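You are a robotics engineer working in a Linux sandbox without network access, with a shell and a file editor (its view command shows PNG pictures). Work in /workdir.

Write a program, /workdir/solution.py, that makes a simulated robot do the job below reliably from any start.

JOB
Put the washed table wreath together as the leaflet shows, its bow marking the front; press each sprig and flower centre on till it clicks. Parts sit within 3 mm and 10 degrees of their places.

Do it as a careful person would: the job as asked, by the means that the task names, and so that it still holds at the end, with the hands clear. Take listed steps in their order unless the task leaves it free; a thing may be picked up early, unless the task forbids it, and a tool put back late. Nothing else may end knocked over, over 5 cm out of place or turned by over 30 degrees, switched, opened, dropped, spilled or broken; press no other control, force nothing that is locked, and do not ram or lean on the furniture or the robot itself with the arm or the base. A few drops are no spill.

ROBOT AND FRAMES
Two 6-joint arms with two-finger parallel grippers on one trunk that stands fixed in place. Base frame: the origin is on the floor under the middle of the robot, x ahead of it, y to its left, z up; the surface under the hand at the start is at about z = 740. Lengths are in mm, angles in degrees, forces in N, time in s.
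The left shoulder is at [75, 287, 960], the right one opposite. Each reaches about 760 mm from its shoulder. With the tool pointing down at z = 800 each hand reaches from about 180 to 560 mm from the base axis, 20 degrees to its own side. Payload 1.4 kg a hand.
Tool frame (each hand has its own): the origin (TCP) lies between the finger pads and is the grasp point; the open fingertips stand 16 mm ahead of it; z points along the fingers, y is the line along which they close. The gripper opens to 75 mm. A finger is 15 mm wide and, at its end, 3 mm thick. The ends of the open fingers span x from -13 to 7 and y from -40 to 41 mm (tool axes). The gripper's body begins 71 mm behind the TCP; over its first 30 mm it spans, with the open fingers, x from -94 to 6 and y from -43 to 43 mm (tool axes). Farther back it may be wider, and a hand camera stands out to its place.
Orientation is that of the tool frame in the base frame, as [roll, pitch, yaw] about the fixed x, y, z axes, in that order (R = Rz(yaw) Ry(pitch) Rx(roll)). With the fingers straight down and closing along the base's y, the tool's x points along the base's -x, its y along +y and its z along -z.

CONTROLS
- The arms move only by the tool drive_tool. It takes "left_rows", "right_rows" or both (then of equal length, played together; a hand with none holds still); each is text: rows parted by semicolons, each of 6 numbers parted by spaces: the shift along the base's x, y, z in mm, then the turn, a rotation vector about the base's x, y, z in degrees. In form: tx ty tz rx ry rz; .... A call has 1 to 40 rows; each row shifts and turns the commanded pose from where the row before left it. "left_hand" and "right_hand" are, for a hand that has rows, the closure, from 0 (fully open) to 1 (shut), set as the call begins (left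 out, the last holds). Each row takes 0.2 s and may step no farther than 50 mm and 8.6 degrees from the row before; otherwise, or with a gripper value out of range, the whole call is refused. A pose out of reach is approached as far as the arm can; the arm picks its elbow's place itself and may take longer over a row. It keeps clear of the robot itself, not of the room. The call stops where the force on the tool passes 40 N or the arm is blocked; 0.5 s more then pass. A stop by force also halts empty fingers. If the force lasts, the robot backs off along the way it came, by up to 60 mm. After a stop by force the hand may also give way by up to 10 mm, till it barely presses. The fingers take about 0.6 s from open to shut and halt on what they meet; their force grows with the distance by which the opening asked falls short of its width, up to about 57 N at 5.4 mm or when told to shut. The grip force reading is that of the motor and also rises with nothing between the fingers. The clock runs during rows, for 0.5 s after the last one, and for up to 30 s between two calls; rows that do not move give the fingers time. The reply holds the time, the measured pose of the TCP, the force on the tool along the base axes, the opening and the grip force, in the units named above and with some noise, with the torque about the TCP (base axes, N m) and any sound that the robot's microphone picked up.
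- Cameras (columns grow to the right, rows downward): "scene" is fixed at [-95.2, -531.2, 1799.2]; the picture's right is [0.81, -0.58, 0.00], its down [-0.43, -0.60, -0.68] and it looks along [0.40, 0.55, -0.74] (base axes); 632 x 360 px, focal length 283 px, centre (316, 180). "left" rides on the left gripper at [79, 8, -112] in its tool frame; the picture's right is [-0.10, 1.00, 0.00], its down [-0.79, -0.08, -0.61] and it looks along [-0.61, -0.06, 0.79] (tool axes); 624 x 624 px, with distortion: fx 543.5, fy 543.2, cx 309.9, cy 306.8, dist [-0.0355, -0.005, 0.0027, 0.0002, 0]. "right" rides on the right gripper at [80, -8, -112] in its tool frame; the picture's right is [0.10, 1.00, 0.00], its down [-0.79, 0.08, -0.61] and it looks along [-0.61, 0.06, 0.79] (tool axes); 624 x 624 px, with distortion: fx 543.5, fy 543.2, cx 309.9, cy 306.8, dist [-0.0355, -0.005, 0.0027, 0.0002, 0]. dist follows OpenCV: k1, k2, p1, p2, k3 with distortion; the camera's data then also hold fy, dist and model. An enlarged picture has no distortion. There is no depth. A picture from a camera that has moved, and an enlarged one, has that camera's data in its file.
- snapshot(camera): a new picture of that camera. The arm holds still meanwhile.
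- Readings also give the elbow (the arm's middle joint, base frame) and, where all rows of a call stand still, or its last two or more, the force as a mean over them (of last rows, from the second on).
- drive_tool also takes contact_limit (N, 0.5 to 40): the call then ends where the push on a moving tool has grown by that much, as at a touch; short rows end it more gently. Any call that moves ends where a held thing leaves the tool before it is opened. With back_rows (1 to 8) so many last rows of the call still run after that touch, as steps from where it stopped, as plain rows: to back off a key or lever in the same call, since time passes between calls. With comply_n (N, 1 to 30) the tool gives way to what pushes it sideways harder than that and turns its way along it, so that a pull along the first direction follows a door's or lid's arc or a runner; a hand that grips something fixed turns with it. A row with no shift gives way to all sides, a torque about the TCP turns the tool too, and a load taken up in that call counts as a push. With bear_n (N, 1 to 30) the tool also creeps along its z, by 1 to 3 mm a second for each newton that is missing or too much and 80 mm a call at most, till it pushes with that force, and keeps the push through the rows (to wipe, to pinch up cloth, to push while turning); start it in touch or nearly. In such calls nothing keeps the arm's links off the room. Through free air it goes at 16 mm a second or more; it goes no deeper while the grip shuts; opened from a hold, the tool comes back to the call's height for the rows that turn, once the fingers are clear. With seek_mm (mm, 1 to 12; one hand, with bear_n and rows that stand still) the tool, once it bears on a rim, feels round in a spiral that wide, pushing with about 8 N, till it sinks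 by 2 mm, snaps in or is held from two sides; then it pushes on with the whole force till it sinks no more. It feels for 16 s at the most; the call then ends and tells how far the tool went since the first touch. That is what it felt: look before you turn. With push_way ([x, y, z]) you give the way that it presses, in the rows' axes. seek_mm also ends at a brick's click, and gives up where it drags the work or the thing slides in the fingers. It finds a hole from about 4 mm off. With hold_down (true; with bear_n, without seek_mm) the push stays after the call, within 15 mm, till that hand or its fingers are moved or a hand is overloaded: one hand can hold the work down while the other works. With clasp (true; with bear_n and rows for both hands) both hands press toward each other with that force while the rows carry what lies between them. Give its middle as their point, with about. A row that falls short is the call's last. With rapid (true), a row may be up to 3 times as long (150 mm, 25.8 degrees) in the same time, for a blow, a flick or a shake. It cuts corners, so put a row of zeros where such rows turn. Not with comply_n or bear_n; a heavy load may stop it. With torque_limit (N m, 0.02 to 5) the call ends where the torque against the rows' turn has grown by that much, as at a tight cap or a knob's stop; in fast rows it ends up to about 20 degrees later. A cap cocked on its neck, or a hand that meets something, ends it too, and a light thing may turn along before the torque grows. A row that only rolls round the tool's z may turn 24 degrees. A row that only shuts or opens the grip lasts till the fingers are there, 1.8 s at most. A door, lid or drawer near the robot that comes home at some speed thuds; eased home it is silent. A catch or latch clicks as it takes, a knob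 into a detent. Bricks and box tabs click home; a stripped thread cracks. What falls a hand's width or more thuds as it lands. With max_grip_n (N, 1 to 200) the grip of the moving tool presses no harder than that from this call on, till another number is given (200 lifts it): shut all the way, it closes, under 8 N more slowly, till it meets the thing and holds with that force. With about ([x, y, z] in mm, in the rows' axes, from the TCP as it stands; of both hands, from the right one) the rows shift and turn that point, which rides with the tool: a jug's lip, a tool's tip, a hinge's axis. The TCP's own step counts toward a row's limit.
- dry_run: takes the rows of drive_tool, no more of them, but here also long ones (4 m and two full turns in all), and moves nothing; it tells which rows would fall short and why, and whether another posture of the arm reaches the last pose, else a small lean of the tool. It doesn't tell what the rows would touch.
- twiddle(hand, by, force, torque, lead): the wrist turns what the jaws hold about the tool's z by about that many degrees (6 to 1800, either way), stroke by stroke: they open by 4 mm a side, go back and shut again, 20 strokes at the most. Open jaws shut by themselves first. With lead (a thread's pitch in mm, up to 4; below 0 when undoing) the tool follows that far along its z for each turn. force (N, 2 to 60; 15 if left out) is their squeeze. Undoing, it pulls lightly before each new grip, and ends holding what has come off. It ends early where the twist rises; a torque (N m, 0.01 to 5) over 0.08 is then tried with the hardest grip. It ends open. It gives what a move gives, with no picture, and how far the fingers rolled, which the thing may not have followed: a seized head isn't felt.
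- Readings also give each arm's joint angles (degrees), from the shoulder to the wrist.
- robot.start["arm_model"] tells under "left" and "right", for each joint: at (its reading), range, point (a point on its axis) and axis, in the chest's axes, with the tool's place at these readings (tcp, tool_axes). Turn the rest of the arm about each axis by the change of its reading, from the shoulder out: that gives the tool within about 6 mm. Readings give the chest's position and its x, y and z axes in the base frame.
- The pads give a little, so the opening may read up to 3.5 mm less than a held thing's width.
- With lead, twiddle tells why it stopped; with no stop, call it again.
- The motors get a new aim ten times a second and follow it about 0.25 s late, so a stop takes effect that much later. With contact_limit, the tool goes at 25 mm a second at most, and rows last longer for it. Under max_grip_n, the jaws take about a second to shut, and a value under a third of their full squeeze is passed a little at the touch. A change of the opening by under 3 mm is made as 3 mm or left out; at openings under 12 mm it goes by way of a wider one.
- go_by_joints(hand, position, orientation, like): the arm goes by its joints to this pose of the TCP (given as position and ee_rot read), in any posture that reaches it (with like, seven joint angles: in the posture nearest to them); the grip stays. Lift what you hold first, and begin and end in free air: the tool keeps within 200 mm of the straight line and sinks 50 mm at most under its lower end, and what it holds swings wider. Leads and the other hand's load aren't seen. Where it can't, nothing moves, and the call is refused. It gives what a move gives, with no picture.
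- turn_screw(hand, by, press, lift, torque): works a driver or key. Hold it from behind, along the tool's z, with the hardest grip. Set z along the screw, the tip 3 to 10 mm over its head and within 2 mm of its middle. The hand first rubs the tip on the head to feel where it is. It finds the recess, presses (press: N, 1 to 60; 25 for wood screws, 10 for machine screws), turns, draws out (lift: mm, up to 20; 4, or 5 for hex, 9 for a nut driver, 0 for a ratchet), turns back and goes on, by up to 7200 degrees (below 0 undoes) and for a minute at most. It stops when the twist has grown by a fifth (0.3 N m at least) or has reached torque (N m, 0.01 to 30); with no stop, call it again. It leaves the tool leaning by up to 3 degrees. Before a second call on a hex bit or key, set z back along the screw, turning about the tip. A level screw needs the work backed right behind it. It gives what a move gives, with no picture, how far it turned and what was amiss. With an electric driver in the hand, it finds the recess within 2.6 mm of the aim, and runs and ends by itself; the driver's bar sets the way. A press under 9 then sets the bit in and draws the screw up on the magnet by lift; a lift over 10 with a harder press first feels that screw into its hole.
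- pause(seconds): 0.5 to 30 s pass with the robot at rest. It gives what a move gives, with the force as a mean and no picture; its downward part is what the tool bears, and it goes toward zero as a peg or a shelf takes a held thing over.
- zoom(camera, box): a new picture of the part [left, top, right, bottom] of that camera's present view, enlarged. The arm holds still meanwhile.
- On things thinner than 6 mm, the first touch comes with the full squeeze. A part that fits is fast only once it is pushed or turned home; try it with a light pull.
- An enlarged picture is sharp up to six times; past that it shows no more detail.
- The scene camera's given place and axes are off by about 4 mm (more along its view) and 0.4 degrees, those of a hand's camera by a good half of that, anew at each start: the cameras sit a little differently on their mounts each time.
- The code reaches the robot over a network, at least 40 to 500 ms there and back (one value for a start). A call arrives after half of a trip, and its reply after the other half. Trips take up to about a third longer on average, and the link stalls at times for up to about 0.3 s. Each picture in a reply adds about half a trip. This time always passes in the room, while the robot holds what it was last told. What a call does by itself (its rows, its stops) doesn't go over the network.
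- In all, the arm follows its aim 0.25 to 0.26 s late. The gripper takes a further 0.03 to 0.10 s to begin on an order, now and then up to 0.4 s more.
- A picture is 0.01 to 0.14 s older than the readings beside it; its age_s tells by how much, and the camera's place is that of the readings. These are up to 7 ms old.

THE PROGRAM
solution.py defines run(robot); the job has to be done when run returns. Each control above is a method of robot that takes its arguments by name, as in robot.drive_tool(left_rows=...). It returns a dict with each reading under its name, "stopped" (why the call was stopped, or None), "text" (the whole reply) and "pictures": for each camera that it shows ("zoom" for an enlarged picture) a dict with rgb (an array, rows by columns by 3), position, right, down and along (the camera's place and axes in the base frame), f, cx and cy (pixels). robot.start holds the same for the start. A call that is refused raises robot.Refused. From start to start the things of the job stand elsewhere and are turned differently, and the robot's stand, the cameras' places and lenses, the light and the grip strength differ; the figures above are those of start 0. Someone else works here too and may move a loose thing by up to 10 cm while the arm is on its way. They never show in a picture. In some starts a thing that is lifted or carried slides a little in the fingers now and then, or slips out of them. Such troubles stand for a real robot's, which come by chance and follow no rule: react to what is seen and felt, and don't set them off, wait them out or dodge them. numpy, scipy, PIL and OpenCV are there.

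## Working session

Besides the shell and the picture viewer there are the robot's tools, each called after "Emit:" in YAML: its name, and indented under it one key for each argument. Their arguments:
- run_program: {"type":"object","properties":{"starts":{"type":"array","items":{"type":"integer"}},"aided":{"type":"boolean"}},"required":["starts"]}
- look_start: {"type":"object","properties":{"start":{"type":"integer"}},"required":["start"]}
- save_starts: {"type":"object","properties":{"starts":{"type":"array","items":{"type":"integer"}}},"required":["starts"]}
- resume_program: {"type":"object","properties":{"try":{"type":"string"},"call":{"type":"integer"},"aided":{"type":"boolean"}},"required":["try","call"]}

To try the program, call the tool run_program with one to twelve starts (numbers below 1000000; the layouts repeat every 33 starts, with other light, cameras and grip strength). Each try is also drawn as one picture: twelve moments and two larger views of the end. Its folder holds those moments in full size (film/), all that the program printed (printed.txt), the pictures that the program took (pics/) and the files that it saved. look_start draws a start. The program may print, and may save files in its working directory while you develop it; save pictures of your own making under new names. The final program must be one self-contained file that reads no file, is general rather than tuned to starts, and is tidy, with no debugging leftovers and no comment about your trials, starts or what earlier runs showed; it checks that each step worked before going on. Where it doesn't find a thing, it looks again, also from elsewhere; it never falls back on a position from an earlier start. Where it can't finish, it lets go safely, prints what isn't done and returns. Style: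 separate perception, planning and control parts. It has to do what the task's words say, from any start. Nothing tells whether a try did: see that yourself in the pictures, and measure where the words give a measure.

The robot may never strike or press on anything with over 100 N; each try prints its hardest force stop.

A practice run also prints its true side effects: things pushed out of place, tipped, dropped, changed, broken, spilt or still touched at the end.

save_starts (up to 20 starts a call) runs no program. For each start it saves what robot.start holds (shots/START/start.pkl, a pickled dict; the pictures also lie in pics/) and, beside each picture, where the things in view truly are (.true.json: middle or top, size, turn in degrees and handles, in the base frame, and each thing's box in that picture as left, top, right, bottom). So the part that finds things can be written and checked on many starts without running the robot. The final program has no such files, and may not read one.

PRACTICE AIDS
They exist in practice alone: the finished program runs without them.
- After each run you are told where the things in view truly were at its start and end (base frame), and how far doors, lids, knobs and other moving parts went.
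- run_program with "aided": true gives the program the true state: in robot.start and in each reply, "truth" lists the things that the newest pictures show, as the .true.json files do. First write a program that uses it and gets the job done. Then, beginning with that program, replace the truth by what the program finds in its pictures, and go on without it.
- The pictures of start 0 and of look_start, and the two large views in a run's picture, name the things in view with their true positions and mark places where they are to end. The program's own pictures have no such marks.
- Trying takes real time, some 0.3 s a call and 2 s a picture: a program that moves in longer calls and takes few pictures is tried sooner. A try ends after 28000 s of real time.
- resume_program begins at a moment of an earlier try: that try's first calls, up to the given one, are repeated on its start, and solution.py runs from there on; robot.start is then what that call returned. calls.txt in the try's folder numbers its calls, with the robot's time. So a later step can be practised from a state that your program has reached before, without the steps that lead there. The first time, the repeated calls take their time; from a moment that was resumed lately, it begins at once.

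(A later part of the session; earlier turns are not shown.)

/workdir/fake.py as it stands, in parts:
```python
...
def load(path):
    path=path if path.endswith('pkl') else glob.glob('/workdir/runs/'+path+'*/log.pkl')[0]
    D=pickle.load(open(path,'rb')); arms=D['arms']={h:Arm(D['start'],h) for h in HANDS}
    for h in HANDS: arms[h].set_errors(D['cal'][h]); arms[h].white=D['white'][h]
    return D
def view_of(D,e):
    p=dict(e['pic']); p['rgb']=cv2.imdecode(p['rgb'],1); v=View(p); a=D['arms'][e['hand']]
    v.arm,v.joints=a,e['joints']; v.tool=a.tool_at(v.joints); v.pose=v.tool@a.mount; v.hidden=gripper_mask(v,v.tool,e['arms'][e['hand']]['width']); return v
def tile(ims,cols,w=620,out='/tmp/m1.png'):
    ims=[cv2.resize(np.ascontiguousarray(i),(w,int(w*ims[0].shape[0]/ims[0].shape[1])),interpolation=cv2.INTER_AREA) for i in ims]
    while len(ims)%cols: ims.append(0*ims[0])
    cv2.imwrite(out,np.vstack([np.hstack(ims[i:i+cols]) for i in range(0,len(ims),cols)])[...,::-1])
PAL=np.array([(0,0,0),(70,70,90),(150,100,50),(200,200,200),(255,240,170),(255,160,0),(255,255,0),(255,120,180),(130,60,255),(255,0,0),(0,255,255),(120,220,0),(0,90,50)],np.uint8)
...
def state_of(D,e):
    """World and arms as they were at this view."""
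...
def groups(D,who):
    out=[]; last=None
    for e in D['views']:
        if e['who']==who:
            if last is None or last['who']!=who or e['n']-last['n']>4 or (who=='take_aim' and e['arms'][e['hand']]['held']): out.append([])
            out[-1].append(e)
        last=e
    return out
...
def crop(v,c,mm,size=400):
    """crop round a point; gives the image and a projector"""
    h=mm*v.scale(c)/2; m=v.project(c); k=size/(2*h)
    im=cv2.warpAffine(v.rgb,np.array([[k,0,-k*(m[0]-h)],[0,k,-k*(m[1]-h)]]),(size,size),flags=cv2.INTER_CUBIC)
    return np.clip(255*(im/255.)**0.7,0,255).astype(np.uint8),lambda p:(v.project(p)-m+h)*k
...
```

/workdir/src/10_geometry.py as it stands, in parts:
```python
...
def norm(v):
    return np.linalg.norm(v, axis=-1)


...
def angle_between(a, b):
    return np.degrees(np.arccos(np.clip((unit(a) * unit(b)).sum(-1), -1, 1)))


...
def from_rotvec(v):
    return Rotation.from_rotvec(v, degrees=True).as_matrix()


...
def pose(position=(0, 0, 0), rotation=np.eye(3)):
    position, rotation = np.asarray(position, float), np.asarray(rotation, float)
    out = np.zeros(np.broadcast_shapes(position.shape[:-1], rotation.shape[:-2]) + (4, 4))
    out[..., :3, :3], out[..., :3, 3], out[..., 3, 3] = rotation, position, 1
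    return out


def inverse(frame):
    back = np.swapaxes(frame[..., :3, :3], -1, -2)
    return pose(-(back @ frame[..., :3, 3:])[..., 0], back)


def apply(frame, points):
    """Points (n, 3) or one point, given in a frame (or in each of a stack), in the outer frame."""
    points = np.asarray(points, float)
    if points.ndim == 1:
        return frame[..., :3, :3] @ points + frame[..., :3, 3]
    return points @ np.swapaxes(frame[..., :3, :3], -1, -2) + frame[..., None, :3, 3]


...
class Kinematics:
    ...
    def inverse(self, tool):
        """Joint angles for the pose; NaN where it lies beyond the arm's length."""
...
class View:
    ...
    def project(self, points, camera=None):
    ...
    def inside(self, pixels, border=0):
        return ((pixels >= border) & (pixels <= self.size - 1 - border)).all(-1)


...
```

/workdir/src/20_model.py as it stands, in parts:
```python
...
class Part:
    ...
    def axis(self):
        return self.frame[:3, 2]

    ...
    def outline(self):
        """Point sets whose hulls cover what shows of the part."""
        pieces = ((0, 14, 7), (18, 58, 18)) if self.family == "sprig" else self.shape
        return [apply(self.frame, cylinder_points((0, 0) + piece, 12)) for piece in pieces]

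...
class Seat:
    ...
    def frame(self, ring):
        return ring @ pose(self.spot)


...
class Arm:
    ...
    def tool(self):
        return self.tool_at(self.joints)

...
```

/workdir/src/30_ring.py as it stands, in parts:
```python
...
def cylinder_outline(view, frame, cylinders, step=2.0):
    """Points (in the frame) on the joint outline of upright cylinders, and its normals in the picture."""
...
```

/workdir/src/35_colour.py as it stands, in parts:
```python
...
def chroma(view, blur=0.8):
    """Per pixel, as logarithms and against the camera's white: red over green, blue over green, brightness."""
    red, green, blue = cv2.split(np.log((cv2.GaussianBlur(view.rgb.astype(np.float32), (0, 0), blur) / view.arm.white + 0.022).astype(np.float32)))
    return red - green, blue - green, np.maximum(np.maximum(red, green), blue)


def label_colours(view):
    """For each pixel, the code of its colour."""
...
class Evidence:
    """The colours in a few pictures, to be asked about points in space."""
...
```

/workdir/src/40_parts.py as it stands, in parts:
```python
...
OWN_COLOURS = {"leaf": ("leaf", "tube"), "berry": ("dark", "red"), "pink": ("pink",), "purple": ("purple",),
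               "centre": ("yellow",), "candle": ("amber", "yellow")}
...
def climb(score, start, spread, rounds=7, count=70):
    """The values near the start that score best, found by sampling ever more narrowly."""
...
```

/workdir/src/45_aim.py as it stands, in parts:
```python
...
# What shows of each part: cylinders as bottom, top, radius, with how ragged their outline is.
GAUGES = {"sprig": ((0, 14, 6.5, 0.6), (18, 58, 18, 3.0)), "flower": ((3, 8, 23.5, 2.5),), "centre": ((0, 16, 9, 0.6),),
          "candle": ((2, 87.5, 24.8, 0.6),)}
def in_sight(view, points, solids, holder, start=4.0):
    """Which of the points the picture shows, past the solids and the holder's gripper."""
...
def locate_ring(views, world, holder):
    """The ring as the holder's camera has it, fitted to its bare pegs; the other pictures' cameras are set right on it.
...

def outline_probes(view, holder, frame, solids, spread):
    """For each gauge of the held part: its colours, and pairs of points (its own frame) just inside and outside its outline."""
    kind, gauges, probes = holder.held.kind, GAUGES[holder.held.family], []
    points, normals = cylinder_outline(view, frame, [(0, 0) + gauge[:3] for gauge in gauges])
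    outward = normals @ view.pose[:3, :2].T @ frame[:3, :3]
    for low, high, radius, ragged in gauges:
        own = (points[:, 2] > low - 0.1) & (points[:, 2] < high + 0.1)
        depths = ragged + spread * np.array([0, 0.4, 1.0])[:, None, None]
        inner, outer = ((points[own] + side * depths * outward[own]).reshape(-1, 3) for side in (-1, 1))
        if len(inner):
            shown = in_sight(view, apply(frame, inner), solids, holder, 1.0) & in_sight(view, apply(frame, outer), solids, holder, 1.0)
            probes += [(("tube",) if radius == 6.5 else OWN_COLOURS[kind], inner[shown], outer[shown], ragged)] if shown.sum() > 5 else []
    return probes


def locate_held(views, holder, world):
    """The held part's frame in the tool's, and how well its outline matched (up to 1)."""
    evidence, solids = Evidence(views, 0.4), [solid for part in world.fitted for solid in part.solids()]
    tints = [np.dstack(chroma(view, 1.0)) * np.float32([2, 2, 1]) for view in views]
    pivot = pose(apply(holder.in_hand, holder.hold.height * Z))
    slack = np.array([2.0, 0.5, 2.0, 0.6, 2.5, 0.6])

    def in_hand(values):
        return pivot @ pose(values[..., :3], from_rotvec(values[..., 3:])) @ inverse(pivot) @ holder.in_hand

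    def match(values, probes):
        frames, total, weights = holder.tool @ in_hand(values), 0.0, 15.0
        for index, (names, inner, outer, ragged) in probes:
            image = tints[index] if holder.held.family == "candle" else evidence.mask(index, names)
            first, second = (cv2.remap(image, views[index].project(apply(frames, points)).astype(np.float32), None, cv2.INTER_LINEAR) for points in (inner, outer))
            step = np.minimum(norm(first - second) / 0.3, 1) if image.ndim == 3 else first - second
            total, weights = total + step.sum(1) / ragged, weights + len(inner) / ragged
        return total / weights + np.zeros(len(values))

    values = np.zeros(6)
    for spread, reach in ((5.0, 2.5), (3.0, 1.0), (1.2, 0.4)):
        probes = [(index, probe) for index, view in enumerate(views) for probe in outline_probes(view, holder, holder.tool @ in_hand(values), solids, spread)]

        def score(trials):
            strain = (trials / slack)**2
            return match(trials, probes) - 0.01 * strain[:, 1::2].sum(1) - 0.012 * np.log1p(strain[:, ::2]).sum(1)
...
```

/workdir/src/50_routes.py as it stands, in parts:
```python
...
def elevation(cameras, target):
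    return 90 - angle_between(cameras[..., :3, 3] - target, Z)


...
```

```bash
cd /workdir; for s in 36 43; do echo == $s; grep -v "^   look True" runs/016_start$s/notes.txt | sed 's/est-true//g; s/  */ /g' | cut -c1-210 | sed -n '8,34p'; done; echo == 34;  cut -c1-200 runs/016_start34/notes.txt | head -24; grep -h heard runs/016*/notes.txt | cut -c1-150 | head -20
```

```text
== 36
 press 92 True [0.1 0.1 0.5]f1 [ 1.1 -0.2 -0.3]f1 [0.6 0.6 0.5]f-2
ERRAND 94 berry [396.6 523.1 774.6] up l h49p15 c0 o47 [] l c3 
 pick 103 True w 30.7 [3.8 0. 1.3]
 inhand 110 0.12 [-0.3 0.1 0.1] tilt 2 -> [-0.3 0.1 0.1] tilt 2 [0. 0. 0.] 0.0
 align 110 3 0.82 0.12 dseat [-0.1 0.8]
 engage 121 True [-0.2 1.5 14.4]f1 [ 1.2 -0.2 13.4]f0 [ 0.7 -0.3 13.8]f0 [ 0. -0.2 12.3]f3 [-0.6 0.7 14.3]f0 [-1.2 -0.1 12. ]f3 [-1.8 -2.6 14.2]f0 [-1.7 -0.7 13.9]f1 [-0.4 -0.8 14. ]f0 [-0.3 -2.4 8. ]f-0
 ! call 126 ['press', 'shift', 'line'] {'heard': 'snap'}
 press 127 True [-0.3 -2.1 0.5]f2 [-0.2 -2. 0.5]f4 [-0. -2.3 0.2]f6 [ 0.6 -2.5 -0.2]f12 [ 0.3 -2.4 -0.9]f16 [ 0.7 -2.3 -0.7]f-4
ERRAND 129 berry [467.5 437.6 774.8] up l h49p15 c0 o47 [] l c3 
 pick 138 True w 30.4 [1.2 0. 0.6]
 inhand 142 0.09 [0.6 0.1 0.5] tilt 0 -> [0.6 0.1 0.5] tilt 0 [0. 0. 0.] 0.0
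 align 142 2 0.75 0.09 dseat [0.7 0.2]
 engage 147 True [-1.6 0.1 13. ]f0 [-0.9 0.8 15. ]f-0 [ 0.7 -0.4 13.8]f-0 [-0.2 -0.4 6.3]f1
 press 153 False [-0.5 -0.4 -0.3]f3 [-0.4 -0.4 -0.4]f3 [-0.2 -0.6 -0.5]f6 [-0.3 -0.7 -0.7]f11 [-0.1 -0.9 -0.7]f14 [ 0.6 -0.6 1. ]f-1
 inhand 158 0.08 [ 1.2 -0.1 -0.1] tilt 0 -> [ 1.2 -0.1 -0.1] tilt 0 [0. 0. 0.] 0.0
 align 158 2 0.75 0.08 dseat [-0.2 -0.3]
 engage 163 True [-1. -0.7 14.6]f1 [ 1.3 0.7 14.2]f0 [-0.7 0.7 12.9]f0 [ 0.5 -0.9 7.1]f1
 press 169 False [-0.2 -0.2 -0.2]f2 [-0.2 -0.3 -0.3]f4 [-0.1 -0.2 -0.5]f6 [ 0.4 -0.6 -0.7]f10 [ 0.5 -0.8 -0.8]f14 [ 1. -0.7 2.9]f-2
 inhand 174 0.1 [ 1.4 -0.2 0. ] tilt 0 -> [ 1.4 -0.2 0. ] tilt 0 [0. 0. 0.] 0.0
 align 174 2 0.73 0.1 dseat [ 0.2 -0.3]
 engage 178 True [ 1.2 -0.9 14.2]f0 [-0.2 0.1 14. ]f-0 [-0.1 -0. 7.4]f-0
 press 184 False [-0.6 -0.4 0.7]f3 [-0.5 -0.4 -0.1]f4 [-0.4 -0.3 -0.3]f6 [-0.1 -0.3 -0.3]f9 [ 0.2 -0.2 -0.5]f14 [ 0.2 -0.4 1.1]f-2
 XX 185 run_errand NoWay a berry part didn't go on
 set_down 190 [318.6 -1.3 740. ] [0. 0. 1.]
ERRAND 190 berry [318.6 -1.3 770.5] up l h49p15 c0 o47 [] l c3 
 pick 199 True w 30.4 [0.7 0. 1.3]
 inhand 203 0.15 [ 1.7 -0.6 -0.5] tilt 0 -> [ 1.7 -0.6 -0.5] tilt 0 [0. 0. 0.] 0.0
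== 43
 press 92 True [-0.7 0.4 0.9]f1 [-0.8 0.1 -1.5]f0 [-0.5 0.9 -0.9]f-5
ERRAND 94 berry [448.3 367.6 761.4] ly l h22p-105 c2 o47 ['h49p45'] r c3 
 pick 103 True w 29.8 [-0. 0. 1.6]
 inhand 108 0.1 [0.4 0.3 0.3] tilt 92 -> [0.4 0.3 0.3] tilt 92 [0. 0. 0.] 0.0
 handed 113 w 30.6 [-0.8 0. -2.1]
 inhand 120 0.0 [-0.5 -1.7 2.4] tilt 46 -> [-0.5 -1.7 2.4] tilt 46 [0. 0. 0.] 0.0
 align 120 3 0.95 0.0 dseat [-0.7 0.6]
 engage 139 True [ 0.4 1.1 12.8]f1 [ 0.4 1.7 13.9]f2 [ 0.4 0.4 15.5]f2 [ 0.8 1. 12.1]f1 [-0.8 -1.4 14.8]f1 [ 0.5 -1.2 10.7]f2 [-0.7 0.7 14.2]f-1 [ 1.7 2.3 12.1]f1 [ 1.2 -0.6 14.2]f1 [ 0.8 -1. 11.1]f1 [ 1.2 1.8 
 press 145 False [-0.2 -2.3 0.5]f3 [-0.1 -2.3 0.2]f4 [ 0.1 -2.1 -0.2]f5 [ 2.6 -0.4 -0.8]f6 [ 6.7 2.3 -1.2]f10 [6.4 1.3 2.2]f-2
 inhand 153 0.28 [-0.2 -1.8 1.7] tilt 2 -> [-0.2 -1.8 1.7] tilt 2 [0. 0. 0.] 0.0
 align 153 3 0.95 0.28 dseat [6.8 2.1]
 engage 171 True [ 1. -0.8 14.3]f0 [-0. -0.2 13.7]f0 [ 0. 0.6 11.5]f2 [ 0.9 2.4 15. ]f1 [ 1.3 1.7 17.9]f1 [-1.9 -0.3 11.2]f0 [-0.4 0.5 10.9]f3 [ 1.5 1.2 13.1]f1 [ 1.9 2.6 11.8]f2 [-0.1 -1.3 15.4]f1 [ 1.3 -0.8 1
 press 177 False [-0.8 -1.2 0.2]f2 [-0.7 -1. 0. ]f4 [-0.8 -1. -0.3]f4 [-0.2 -0.3 -0.7]f7 [ 6.2 4.1 -1. ]f7 [6. 3.4 3.6]f-2
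 inhand 184 0.27 [-1.6 -1.1 1.3] tilt 2 -> [-1.6 -1.1 1.3] tilt 2 [0. 0. 0.] 0.0
 align 184 3 0.94 0.27 dseat [4.3 4.7]
 engage 196 True [ 0.2 -0.2 14.2]f1 [ 0.4 0.1 11.7]f3 [-0.9 1.6 14.5]f-0 [-1.4 -0.6 13.9]f0 [-2. 0.4 12. ]f0 [ 0.4 2.2 12.1]f0 [ 2.6 1.6 16. ]f1 [ 0.4 0.6 12.9]f1 [ 2.6 3. 12. ]f1 [ 0.3 -2.3 14.6]f1 [ 0.4 -2.3 
 press 202 False [ 0.2 -1.9 0.6]f2 [ 0.4 -2.1 0.2]f3 [ 0.2 -2. 0.1]f4 [ 2.3 -0.3 -0.4]f6 [ 7.7 4.4 -1.1]f7 [7.8 3.5 3.7]f-3
 XX 203 run_errand NoWay a berry part didn't go on
 set_down 207 [377.6 0.6 740. ] [0. 0. 1.]
ERRAND 207 berry [377.6 0.6 770.5] up l h49p30 c0 o47 [] l c3 
 pick 217 True w 30.4 [ 2.2 0. -1.2]
 inhand 223 0.2 [-0.7 -0.6 1.7] tilt 1 -> [-0.7 -0.6 1.7] tilt 1 [0. 0. 0.] 0.0
 align 223 3 0.91 0.2 dseat [5.7 3.2]
 engage 227 True [-1. -1.6 14.7]f1 [ 0.4 0.3 15.6]f-0 [-0.5 -0.4 7.3]f-1
 press 233 False [ 0.4 -1. 2.1]f3 [ 0.6 -0.9 1.9]f4 [ 0.7 -0.8 1.7]f6 [ 0.5 -0.9 0.9]f7 [ 0.7 -1.1 0.6]f12 [ 0.9 -1.1 8.8]f-1
 inhand 240 0.19 [-0.9 -0.6 2.9] tilt 1 -> [-0.9 -0.6 2.9] tilt 1 [0. 0. 0.] 0.0
 align 240 3 0.91 0.19 dseat [1. 0.1]
== 34
ring [411.3 -47.1] 10.9 off [ 0.3 -1.1  0. ]
survey 70 {'candle': 1, 'berry': 4, 'leaf': 4, 'purple': 2, 'pink': 2, 'centre': 4} trays 2 room 136
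   XX 70 plan_errand NoWay no way found to bring a candle part to its place
   XX 70 plan_errand NoWay no way found to bring a candle part to its place
   XX 70 plan_errand NoWay no way found to bring a candle part to its place
   XX 70 plan_errand NoWay no way found to bring a candle part to its place
   XX 70 plan_errand NoWay no way found to bring a candle part to its place
   XX 70 plan_errand NoWay no way found to bring a candle part to its place
   XX 70 plan_errand NoWay no way found to bring a candle part to its place
ERRAND 70 berry [554.7 376.5 774.8] up l h49p15 c0 o47 [] l c3 
   look True [3.2 0.3 0.4] est-true [4.5 0.8 1.2] tilt 0
   pick 79 True w 29.7 [-0.1  0.   0. ]
   inhand 85 0.15 est-true [ 3.1 -0.8  1.4] tilt 1 -> est-true [ 3.1 -0.8  1.4] tilt 1 [0. 0. 0.] 0.0
   align 85 3 0.82 0.15 dseat [1.3 0.1]
   engage 99 True [ 1.1 -0.1 14.5]f2 [ 0.6 -0.8 14.4]f1 [-0.4 1.5 12.9]f-1 [ 0.3 -0.4 12.7]f1 [ 0.4 -0.4 14.6]f1 [-0.1 -0.6 12.5]f1 [-2.2 -0.9 13.5]f-1 [-0.2 -2.2 9.9]f1 [ 2.1 1.4 14.5]f-0 [ 1.9 0.1 1
   press 105 False [ 0.3 -2.8 1.1]f4 [ 0.2 -2.9 1. ]f4 [ 0.2 -3.1 0.6]f8 [ 0. -3.5 0.4]f10 [-0.3 -3.7 0. ]f11 [ 0.4 -2.5 2.1]f-1
   inhand 112 0.15 est-true [ 2.3 -2.   2. ] tilt 0 -> est-true [ 2.3 -2.   2. ] tilt 0 [0. 0. 0.] 0.0
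   align 112 3 0.83 0.15 dseat [-0.9 -0.4]
   engage 115 True [ 0.  0.2 13.8]f0 [ 0.8 -1.7 9.4]f-0
   press 121 False [ 1. -1.5 1. ]f2 [ 1. -1.6 0.8]f4 [ 0.7 -1.8 0.7]f4 [ 0.9 -2.  0.4]f8 [ 1.4 -2.7 -0.2]f12 [ 1.2 -1.9 4.7]f-0
   inhand 128 0.15 est-true [ 1.5 -1.8  1.9] tilt 0 -> est-true [ 1.5 -1.8  1.9] tilt 0 [0. 0. 0.] 0.0
   align 128 3 0.83 0.15 dseat [-0.3 -0.2]
   engage 131 True [ 0.3 0.2 15.3]f-1 [ 0.3 -2.2 7.6]f1
   press 137 False [ 0.8 -1.7 1.2]f2 [ 1. -1.7 1.1]f5 [ 0.9 -1.9 0.8]f5 [ 1.1 -2.2 0.7]f9 [ 1. -3. -0.3]f12 [ 1.6 -2.5 4.6]f-0
      ! call 774 ['let_go', 'shift', 'line'] {'heard': 'thud, thud'}
      ! call 961 ['work', 'set_down', 'let_go', 'grip'] {'heard': 'thud, thud'}
      ! call 1038 ['let_go', 'shift', 'line'] {'heard': 'thud'}
      ! call 1117 ['let_go', 'shift', 'line'] {'heard': 'thud'}
      ! call 1196 ['work', 'set_down', 'let_go', 'grip'] {'heard': 'thud, thud, thud'}
      ! call 126 ['press', 'shift', 'line'] {'heard': 'snap'}
      ! call 1182 ['press', 'shift', 'line'] {'heard': 'snap'}
```

```bash
cd /workdir; sed -i "s/^def view_of/def _off(D): D.setdefault('off',np.zeros(3))\ndef view_of/" fake.py; python3 aimtest.py 016_start43 take_aim 120 153 223; grep -B3 -A1 "call 1182" runs/016_start43/notes.txt | cut -c1-250;  grep -A1 "call 1182" runs/016_start43/notes.txt | tail -1 | cut -c1-250
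```

```text
120 berry 3 0.3s share 0.95 worth 0.00 dhand [-0. -0. -0.] 0.0deg err [-0.5 -1.7  2.4] -> [-0.5 -1.7  2.4] tilt 46 44.6 dseat [-0.7  0.6 -0.5]
153 berry 3 0.8s share 0.95 worth 0.28 dhand [ 0.1 -0.3 -0.1] 1.0deg err [-0.2 -1.8  1.7] -> [-0.7 -2.3  1.6] tilt 2 0.8 dseat [6.8 2.1 0.1]
223 berry 3 0.8s share 0.91 worth 0.20 dhand [-0.3  0.   1.2] 0.4deg err [-0.7 -0.6  1.7] -> [-0.1 -0.9  0.8] tilt 1 0.6 dseat [ 5.7  3.2 -0.3]
   inhand 1174 0.59 est-true [0.1 0.6 1.5] tilt 1 -> est-true [0.1 0.6 1.3] tilt 1 [0.2 0.  0.2] 1.6
   align 1174 3 0.68 0.59 dseat [0.8 1. ]
   engage 1177 True [0.2 0.2 9.3]f-0 [ 0.3 -0.1 2.2]f1
      ! call 1182 ['press', 'shift', 'line'] {'heard': 'snap'}
   press 1183 True [ 0.6 -0.5 0.2]f2 [ 0.5 -0.2 -1.2]f3 [ 0.5 -0.2 -1.5]f6 [ 0.5 -0.4 -2.2]f9 [ 0.3 -0.4 -3.3]f12 [ 0.5 0.3 -1.1]f-5
   press 1183 True [ 0.6 -0.5 0.2]f2 [ 0.5 -0.2 -1.2]f3 [ 0.5 -0.2 -1.5]f6 [ 0.5 -0.4 -2.2]f9 [ 0.3 -0.4 -3.3]f12 [ 0.5 0.3 -1.1]f-5
```

View /tmp/m1.png

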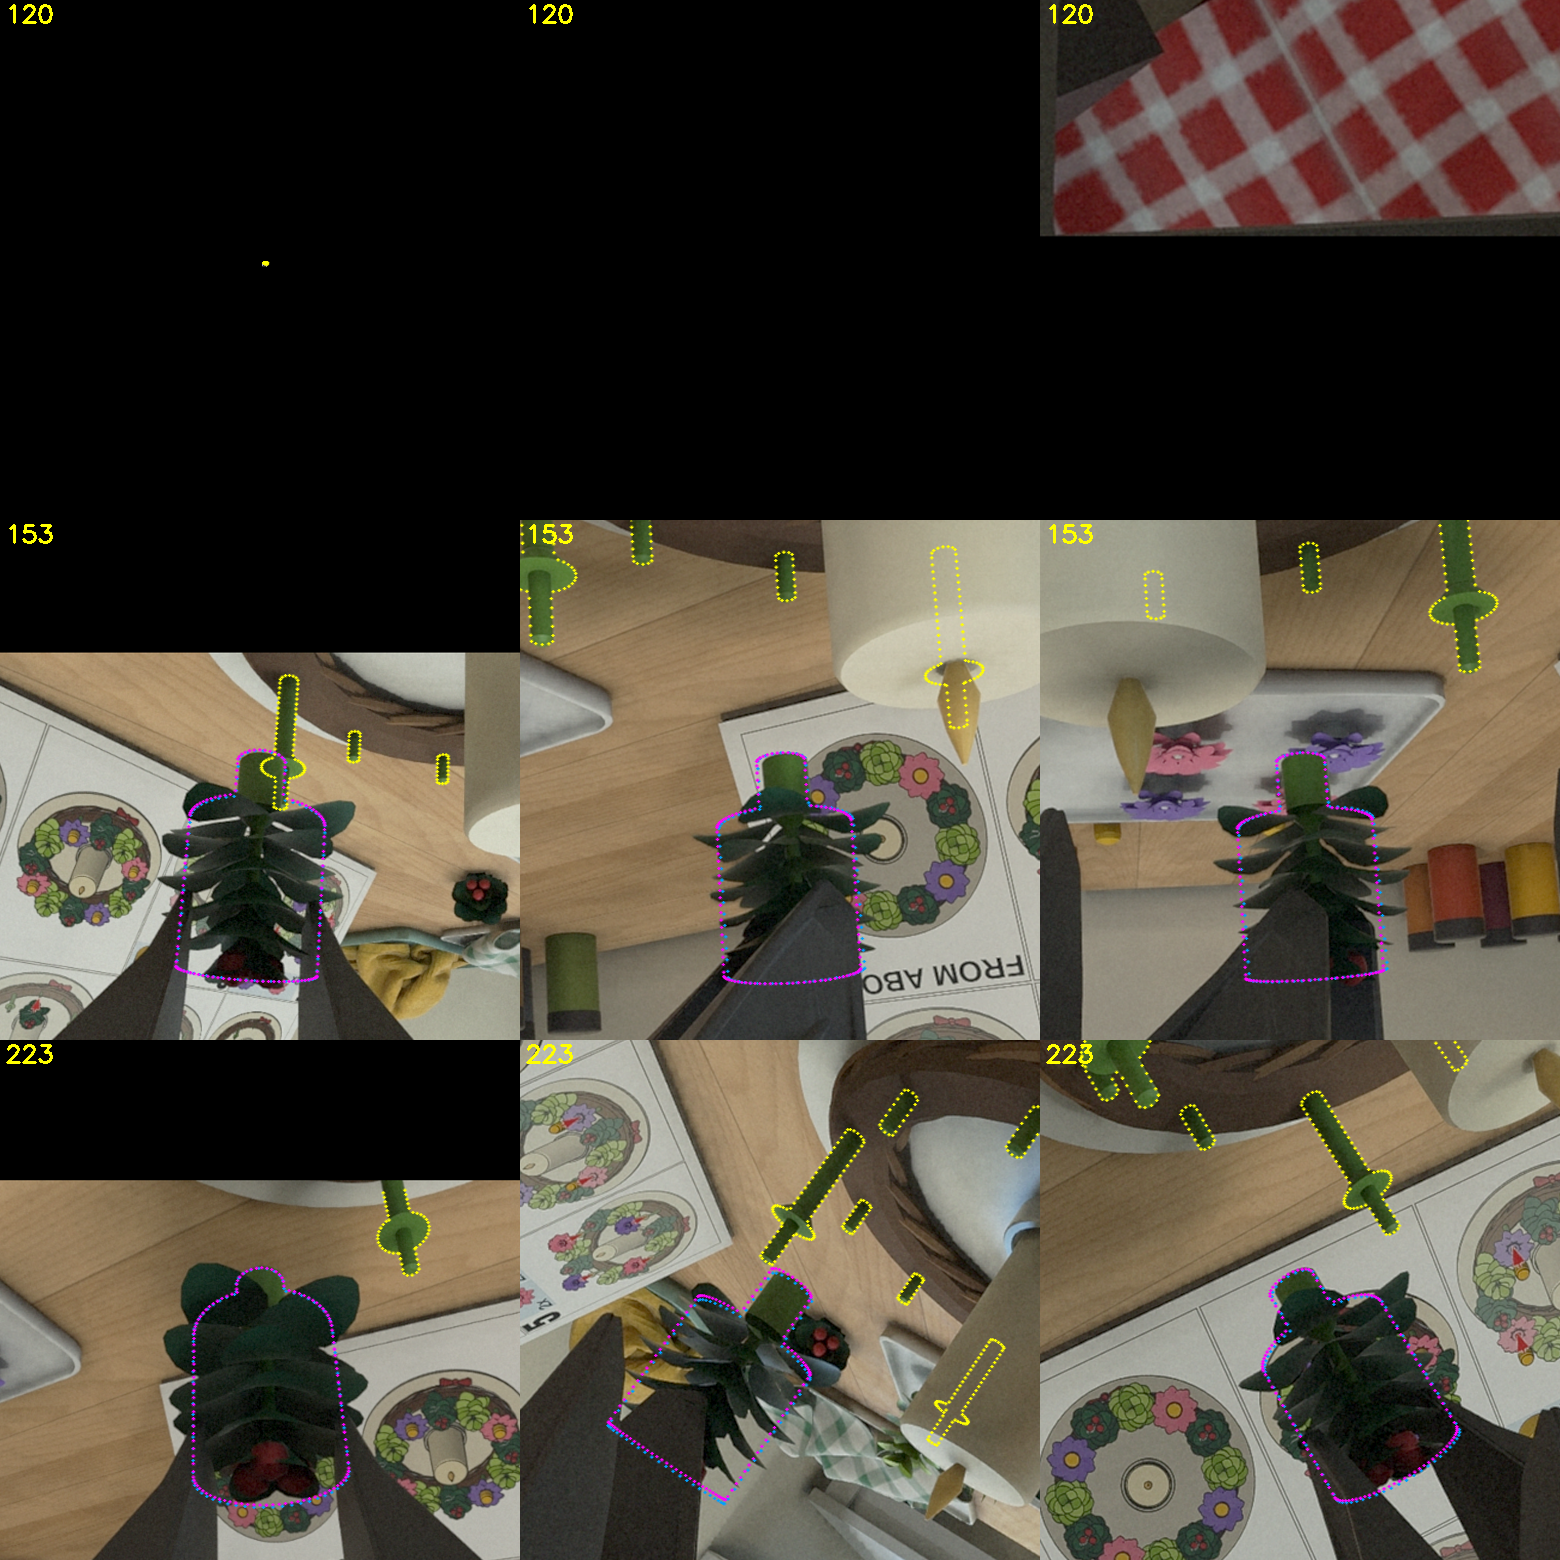

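```bash
cd /workdir; cat > /tmp/t.py <<'EOF'
exec(open('/workdir/fake.py').read())
ims=[];labs=[]
for run in ('016_start33','016_start36','016_start43','016_start34'):
    D=load(run); seen=set()
    for es in groups(D,'take_aim')+groups(D,'hand_over'):
        W,a=state_of(D,es[-1])
        key=(a.held.kind,es[0]['who'])
        if a.held.family!='sprig' or key in seen or (es[0]['who']=='take_aim' and a.held.axis[2]<.9) or (es[0]['who']=='hand_over' and run[-2:]!='43'): continue
        seen.add(key)
        for e in es[:2]:
            v=view_of(D,e); c=apply(a.held.frame,25*Z); im,pr=crop(v,c,85,260); L=label_colours(v); v2=copy(v); v2.rgb=PAL[L]; ims.append(im); labs.append(crop(v2,c,85,260)[0])
            px=v.project(apply(a.held.frame,6*Z)).round().astype(int); ch=chroma(v,2)
            if v.inside(px): print(run[-2:],e['n'],a.held.kind,[round(float(x[px[1],px[0]]),2) for x in ch],end=' | ')
out=[]
for i in range(0,len(ims),6): out+=(ims[i:i+6]+[0*ims[0]]*6)[:6]+(labs[i:i+6]+[0*ims[0]]*6)[:6]
tile(out,6,260)
EOF
python3 /tmp/t.py
```

```text
33 115 berry [-0.21, -0.75, -1.76] | 33 117 berry [-0.32, -0.77, -1.36] | 36 106 berry [-0.69, -0.27, -2.06] | 36 108 berry [-0.22, -0.94, -1.52] | 36 698 leaf [-0.3, -0.94, -1.43] | 36 700 leaf [-0.15, -0.83, -1.01] | 43 149 berry [-0.28, -0.87, -1.48] | 43 151 berry [-0.51, -0.5, -1.39] | 43 107 berry [-0.31, -0.49, -1.79] | 43 108 berry [0.03, -0.03, -1.86] | 34 81 berry [-0.73, -0.28, -2.0] | 34 83 berry [-0.51, -0.32, -2.32] | 
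```

View /tmp/m1.png

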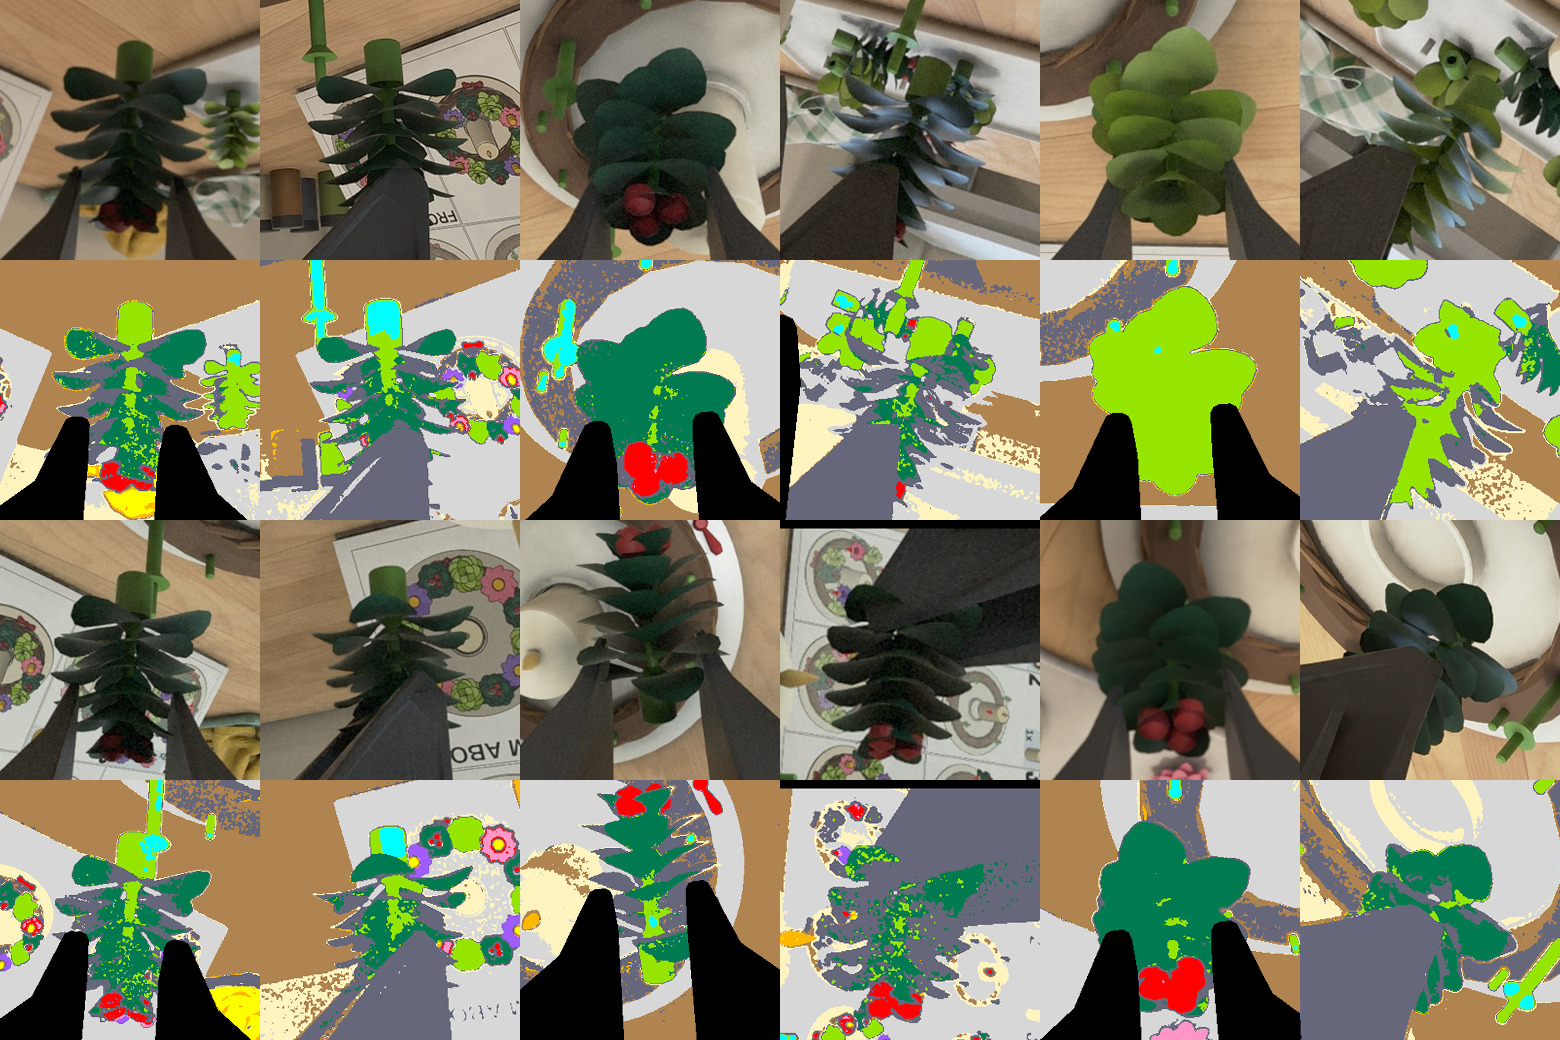

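```bash
cd /workdir; python3 - <<'EOF'
p='/workdir/src/45_aim.py'; s=open(p).read()
i=s.index("def outline_probes")
s=s[:i]+'''def outline_probes(view, holder, frame, solids, spread):
    """For each gauge of the held part: pairs of points (its own frame) just inside and outside its outline."""
    gauges, probes = GAUGES[holder.held.family], []
    points, normals = cylinder_outline(view, frame, [(0, 0) + gauge[:3] for gauge in gauges], 1.5)
    outward = normals @ view.pose[:3, :2].T @ frame[:3, :3]
    for low, high, radius, ragged in gauges:
        own = (points[:, 2] > low - 0.1) & (points[:, 2] < high + 0.1)
        depths = np.hypot(ragged, spread * np.array([0, 0.4, 1.0]))[:, None, None]
        inner, outer = ((points[own] + side * depths * outward[own]).reshape(-1, 3) for side in (-1, 1))
        if len(inner):
            shown = in_sight(view, apply(frame, inner), solids, holder, 1.0) & in_sight(view, apply(frame, outer), solids, holder, 1.0)
            probes += [(inner[shown], outer[shown], ragged)] if shown.sum() > 5 else []
    return probes


def locate_held(views, holder, world):
    """The held part's frame in the tool's, and how well its outline matched (up to 1)."""
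    evidence, solids = Evidence(views, 0.4), [solid for part in world.fitted for solid in part.solids(5.0 * (part.family == "sprig"))]
    tints = [np.dstack(chroma(view, 1.0)) * np.float32([2, 2, 1]) for view in views]
    part, pivot = holder.held, pose(apply(holder.in_hand, holder.hold.height * Z))
    slack = np.array([2.0, 0.6, 2.0, 1.5, 2.5, 1.5])

    def in_hand(values):
        return pivot @ pose(values[..., :3], from_rotvec(values[..., 3:])) @ inverse(pivot) @ holder.in_hand

    def match(values, probes):
        """The step in colour across the outline: out of the part's own colours, and for a clean outline any step."""
        frames, total, weights = holder.tool @ in_hand(values), np.zeros(len(values)), 15.0
        for index, (inner, outer, ragged) in probes:
            pixels = [views[index].project(apply(frames, points)).astype(np.float32) for points in (inner, outer)]
            mask = evidence.mask(index, OWN_COLOURS["leaf" if part.family == "sprig" and ragged < 1 else part.kind])
            own, tint = (np.subtract(*[cv2.remap(image, at, None, cv2.INTER_LINEAR) for at in pixels]) for image in (mask, tints[index]))
            plain = 1.0 if part.family == "candle" else 0.35 * (ragged < 1)
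            total += ((1 - plain) * own + plain * np.minimum(norm(tint) / (0.3 / plain if plain else 1), 1)).sum(1) / ragged
            weights += len(inner) / ragged
        return total / weights

    values = np.zeros(6)
    for spread, reach in ((5.0, 2.5), (3.0, 1.0), (1.2, 0.4)):
        probes = [(index, probe) for index, view in enumerate(views) for probe in outline_probes(view, holder, holder.tool @ in_hand(values), solids, spread)]

        def score(trials):
            strain = (trials / slack)**2
            return match(trials, probes) - 0.006 * strain[:, 1::2].sum(1) - 0.01 * np.log1p(strain[:, ::2]).sum(1)
        values = climb(score, values, slack * np.minimum(reach, [9, 0.7, 9, 0.7, 9, 0.7]), 8, 160)[0]
    return in_hand(values), float(match(values[None], probes)[0])
'''
s=s.replace("(18, 58, 18, 3.0)","(17, 58, 20, 6.0)")
open(p,'w').write(s)
EOF
cat > aimstat.py <<'EOF'
exec(open('/workdir/fake.py').read())
import re
for run in sys.argv[2:]:
    D=load(run); _off(D); N=D['notes']; k=0
    for es in groups(D,'take_aim'):
        W,a=state_of(D,es[-1]); n=es[-1]['n']
        if a.held.family!=sys.argv[1] or a.held.axis[2]<.9: continue
        i=[j for j,l in enumerate(N) if l.startswith(f'   align {n} ')]
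        if not i: continue
        nxt=[l for l in N[i[0]+1:i[0]+6] if not l.startswith('      !')]
        if len(nxt)<2 or not nxt[1].startswith('   press'): continue
        got=np.array(re.findall(r'\[([^\]]*)\]',nxt[1])[0].split(),float); deep=np.array(re.findall(r'\[([^\]]*)\]',nxt[1])[-2].split(),float)[2]
        if deep<-5: continue
        k+=1
        if k%3!=1 and k>6 and run.startswith('016'): continue
        vs=[view_of(D,e) for e in es]; ring,share=locate_ring(vs,W,a)
        used=a.in_hand
        if float(N[i[0]].split()[4])>.3: used=locate_held(vs,a,W)[0] if 0 else None
        ih,worth=locate_held(vs,a,W); d=(a.tool@ih)[:3,3]-a.held.frame[:3,3]
        print(run[-2:],n,a.held.kind,a.hold.pitch,[int(elevation(v.pose,a.held.frame[:3,3])) for v in vs],f'sh {share:.2f} w {worth:.2f} tilt {angle_between(ih[:3,2],a.in_hand[:3,2]):.1f} moved',d,'engaged',got,'sum',d+got if used is not None else '-')
EOF
python3 aimstat.py sprig 016_start34 016_start36 016_start43
```

```text
34 85 berry 15 [52, 38, 30] sh 0.82 w 0.52 tilt 1.6 moved [-0.3  2.3  0.5] engaged [ 0.3 -2.8  1.1] sum [-0.  -0.5  1.6]
34 112 berry 15 [51, 38, 29] sh 0.83 w 0.53 tilt 1.8 moved [-0.5  2.3  0. ] engaged [ 1.  -1.5  1. ] sum [0.5 0.8 1. ]
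34 128 berry 15 [51, 38, 29] sh 0.83 w 0.51 tilt 1.2 moved [-0.9  2.1  0.9] engaged [ 0.8 -1.7  1.2] sum [-0.1  0.4  2.1]
36 110 berry 15 [53, 16, 24] sh 0.82 w 0.61 tilt 2.2 moved [0.7 1.7 1.8] engaged [-0.3 -2.1  0.5] sum [ 0.4 -0.4  2.3]
36 142 berry 15 [52, 16] sh 0.75 w 0.46 tilt 0.7 moved [-1.   0.   1.2] engaged [-0.5 -0.4 -0.3] sum [-1.5 -0.4  0.9]
36 158 berry 15 [52, 16] sh 0.75 w 0.47 tilt 0.5 moved [-1.3  0.2  1.2] engaged [-0.2 -0.2 -0.2] sum [-1.5 -0.   1. ]
36 174 berry 15 [52, 16] sh 0.73 w 0.43 tilt 0.1 moved [-1.4  0.3  1.4] engaged [-0.6 -0.4  0.7] sum [-2.  -0.1  2.1]
36 203 berry 15 [53, 18] sh 0.78 w 0.53 tilt 0.4 moved [-0.3  0.3  3.2] engaged [-0.2 -0.  -0.7] sum [-0.5  0.3  2.5]
36 218 berry 15 [52, 18] sh 0.71 w 0.54 tilt 0.7 moved [0.1 0.6 3.1] engaged [-0.2 -0.6 -1. ] sum [-0.1 -0.   2.1]
36 232 berry 15 [52, 18] sh 0.72 w 0.52 tilt 1.1 moved [0.2 0.6 3. ] engaged [-0.3 -0.2 -0.2] sum [-0.1  0.4  2.8]
36 309 berry 15 [53, 18] sh 0.73 w 0.55 tilt 1.6 moved [0.9 0.2 3.2] engaged [-0.8  0.2 -0.6] sum [0.1 0.4 2.6]
36 366 berry 15 [52, 18] sh 0.70 w 0.53 tilt 0.4 moved [-0.9  0.4  3.1] engaged [0.4 0.1 0.8] sum [-0.5  0.5  3.9]
36 424 berry 15 [53, 18] sh 0.75 w 0.53 tilt 1.4 moved [1.3 0.3 1.9] engaged [-1.7 -0.5  0.3] sum [-0.4 -0.2  2.2]
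36 481 berry 15 [52, 18] sh 0.74 w 0.52 tilt 1.2 moved [0.4 0.1 3. ] engaged [-1.1 -0.1  0.3] sum [-0.7  0.   3.3]
36 540 berry 15 [52, 18] sh 0.69 w 0.52 tilt 0.6 moved [-0.5  0.3  3.6] engaged [-0.  -0.6  0.9] sum [-0.5 -0.3  4.5]
36 605 berry 15 [52, 17] sh 0.72 w 0.55 tilt 0.1 moved [-0.   0.1  2.4] engaged [-0.5  0.1 -0.5] sum [-0.5  0.2  1.9]
36 664 berry 15 [52, 18] sh 0.74 w 0.55 tilt 2.6 moved [2.4 0.1 2.4] engaged [-1.8  0.7 -0.4] sum [0.6 0.8 2. ]
36 764 leaf 15 [53, 16, 14] sh 0.82 w 0.47 tilt 2.8 moved [-4.7  1.   1.3] engaged [-3.4  2.  -1.1] sum [-8.1  3.   0.2]
36 875 leaf 15 [51, 16, 14] sh 0.82 w 0.41 tilt 3.9 moved [-5.2  0.5  0.9] engaged [4.5 0.  0.5] sum [-0.7  0.5  1.4]
36 985 leaf 15 [51, 16, 14] sh 0.82 w 0.43 tilt 4.2 moved [-4.6  0.3  0.4] engaged [ 3.9 -0.7  0.8] sum [-0.7 -0.4  1.2]
36 1089 leaf 15 [51, 16, 14] sh 0.80 w 0.42 tilt 6.2 moved [-5.4  0.9  0.4] engaged [-2.2  2.6 -0.5] sum [-7.6  3.5 -0.1]
36 1189 leaf 15 [51, 17, 14] sh 0.82 w 0.49 tilt 3.4 moved [-4.6  0.6  0.2] engaged [ 4.2 -0.4  2.3] sum [-0.4  0.2  2.5]
36 1294 leaf 15 [51, 16, 14] sh 0.80 w 0.47 tilt 5.1 moved [-5.3  0.4  0.5] engaged [-2.8  2.  -0.2] sum [-8.1  2.4  0.3]
36 1423 leaf 15 [51, 16, 13] sh 0.81 w 0.42 tilt 5.0 moved [-5.2  0.3  0.2] engaged [-3.4  2.  -0.5] sum [-8.6  2.3 -0.3]
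36 1528 leaf 15 [52, 16, 14] sh 0.81 w 0.42 tilt 5.3 moved [-4.9  0.7  0.3] engaged [-3.6  0.4 -0.6] sum [-8.5  1.1 -0.3]
36 1638 leaf 15 [51, 17, 14] sh 0.82 w 0.49 tilt 4.0 moved [-4.4  0.6  0.5] engaged [4.1 0.1 0.3] sum [-0.3  0.7  0.8]
36 1772 leaf 15 [51, 16, 14] sh 0.81 w 0.40 tilt 5.3 moved [-5.6  0.8  0.7] engaged [ 4.3 -0.3  0.8] sum [-1.3  0.5  1.5]
43 153 berry 45 [27, 18, 18] sh 0.95 w 0.61 tilt 1.4 moved [0.6 0.9 0.6] engaged [-0.8 -1.2  0.2] sum [-0.2 -0.3  0.8]
43 184 berry 45 [28, 15, 17] sh 0.94 w 0.60 tilt 1.3 moved [0.5 1.3 0.3] engaged [ 0.2 -1.9  0.6] sum [ 0.7 -0.6  0.9]
43 223 berry 30 [43, 14, 24] sh 0.91 w 0.66 tilt 0.6 moved [-0.1  0.7 -0.1] engaged [ 0.4 -1.   2.1] sum [ 0.3 -0.3  2. ]
43 240 berry 30 [43, 14, 17] sh 0.91 w 0.57 tilt 0.7 moved [ 0.4  0.6 -1.5] engaged [-0.1 -0.6  2.1] sum [0.3 0.  0.6]
43 256 berry 30 [41, 14, 13] sh 0.89 w 0.42 tilt 1.0 moved [ 0.4  0.8 -0.9] engaged [-0.6 -0.7  2. ] sum [-0.2  0.1  1.1]
43 287 berry 15 [53, 16, 25] sh 0.82 w 0.63 tilt 1.2 moved [ 2.1 -0.6  0.7] engaged [-1.3  0.6  0.7] sum [0.8 0.  1.4]
43 304 berry 15 [53, 17, 25] sh 0.84 w 0.62 tilt 1.5 moved [ 2.1 -0.6  0.7] engaged [-2.   0.3  0.9] sum [ 0.1 -0.3  1.6]
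43 393 berry 15 [54, 16, 25] sh 0.80 w 0.63 tilt 1.0 moved [0.3 1.  0.7] engaged [-0.8 -1.3  1.1] sum [-0.5 -0.3  1.8]
43 456 berry 15 [53, 16, 25] sh 0.82 w 0.62 tilt 1.1 moved [-1.1  0.9  0.1] engaged [-0.1 -1.2  2.3] sum [-1.2 -0.3  2.4]
43 524 berry 15 [54, 17, 35] sh 0.82 w 0.53 tilt 1.0 moved [1.  0.5 0.6] engaged [-0.7 -0.4  1. ] sum [0.3 0.1 1.6]
43 603 berry 15 [53, 17, 35] sh 0.81 w 0.54 tilt 1.0 moved [0.8 0.7 0.2] engaged [-0.9 -0.1  0.8] sum [-0.1  0.6  1. ]
43 674 berry 15 [54, 17, 35] sh 0.83 w 0.54 tilt 0.7 moved [ 0.7  0.3 -0. ] engaged [-1.1  0.4  1.2] sum [-0.4  0.7  1.2]
43 745 berry 15 [54, 17, 25] sh 0.83 w 0.63 tilt 0.3 moved [0.4 0.  0. ] engaged [-1.3  0.1  1.4] sum [-0.9  0.1  1.4]
43 822 berry 15 [54, 16, 34] sh 0.80 w 0.53 tilt 0.7 moved [0.8 0.2 0. ] engaged [-0.9 -0.6  1.3] sum [-0.1 -0.4  1.3]
```

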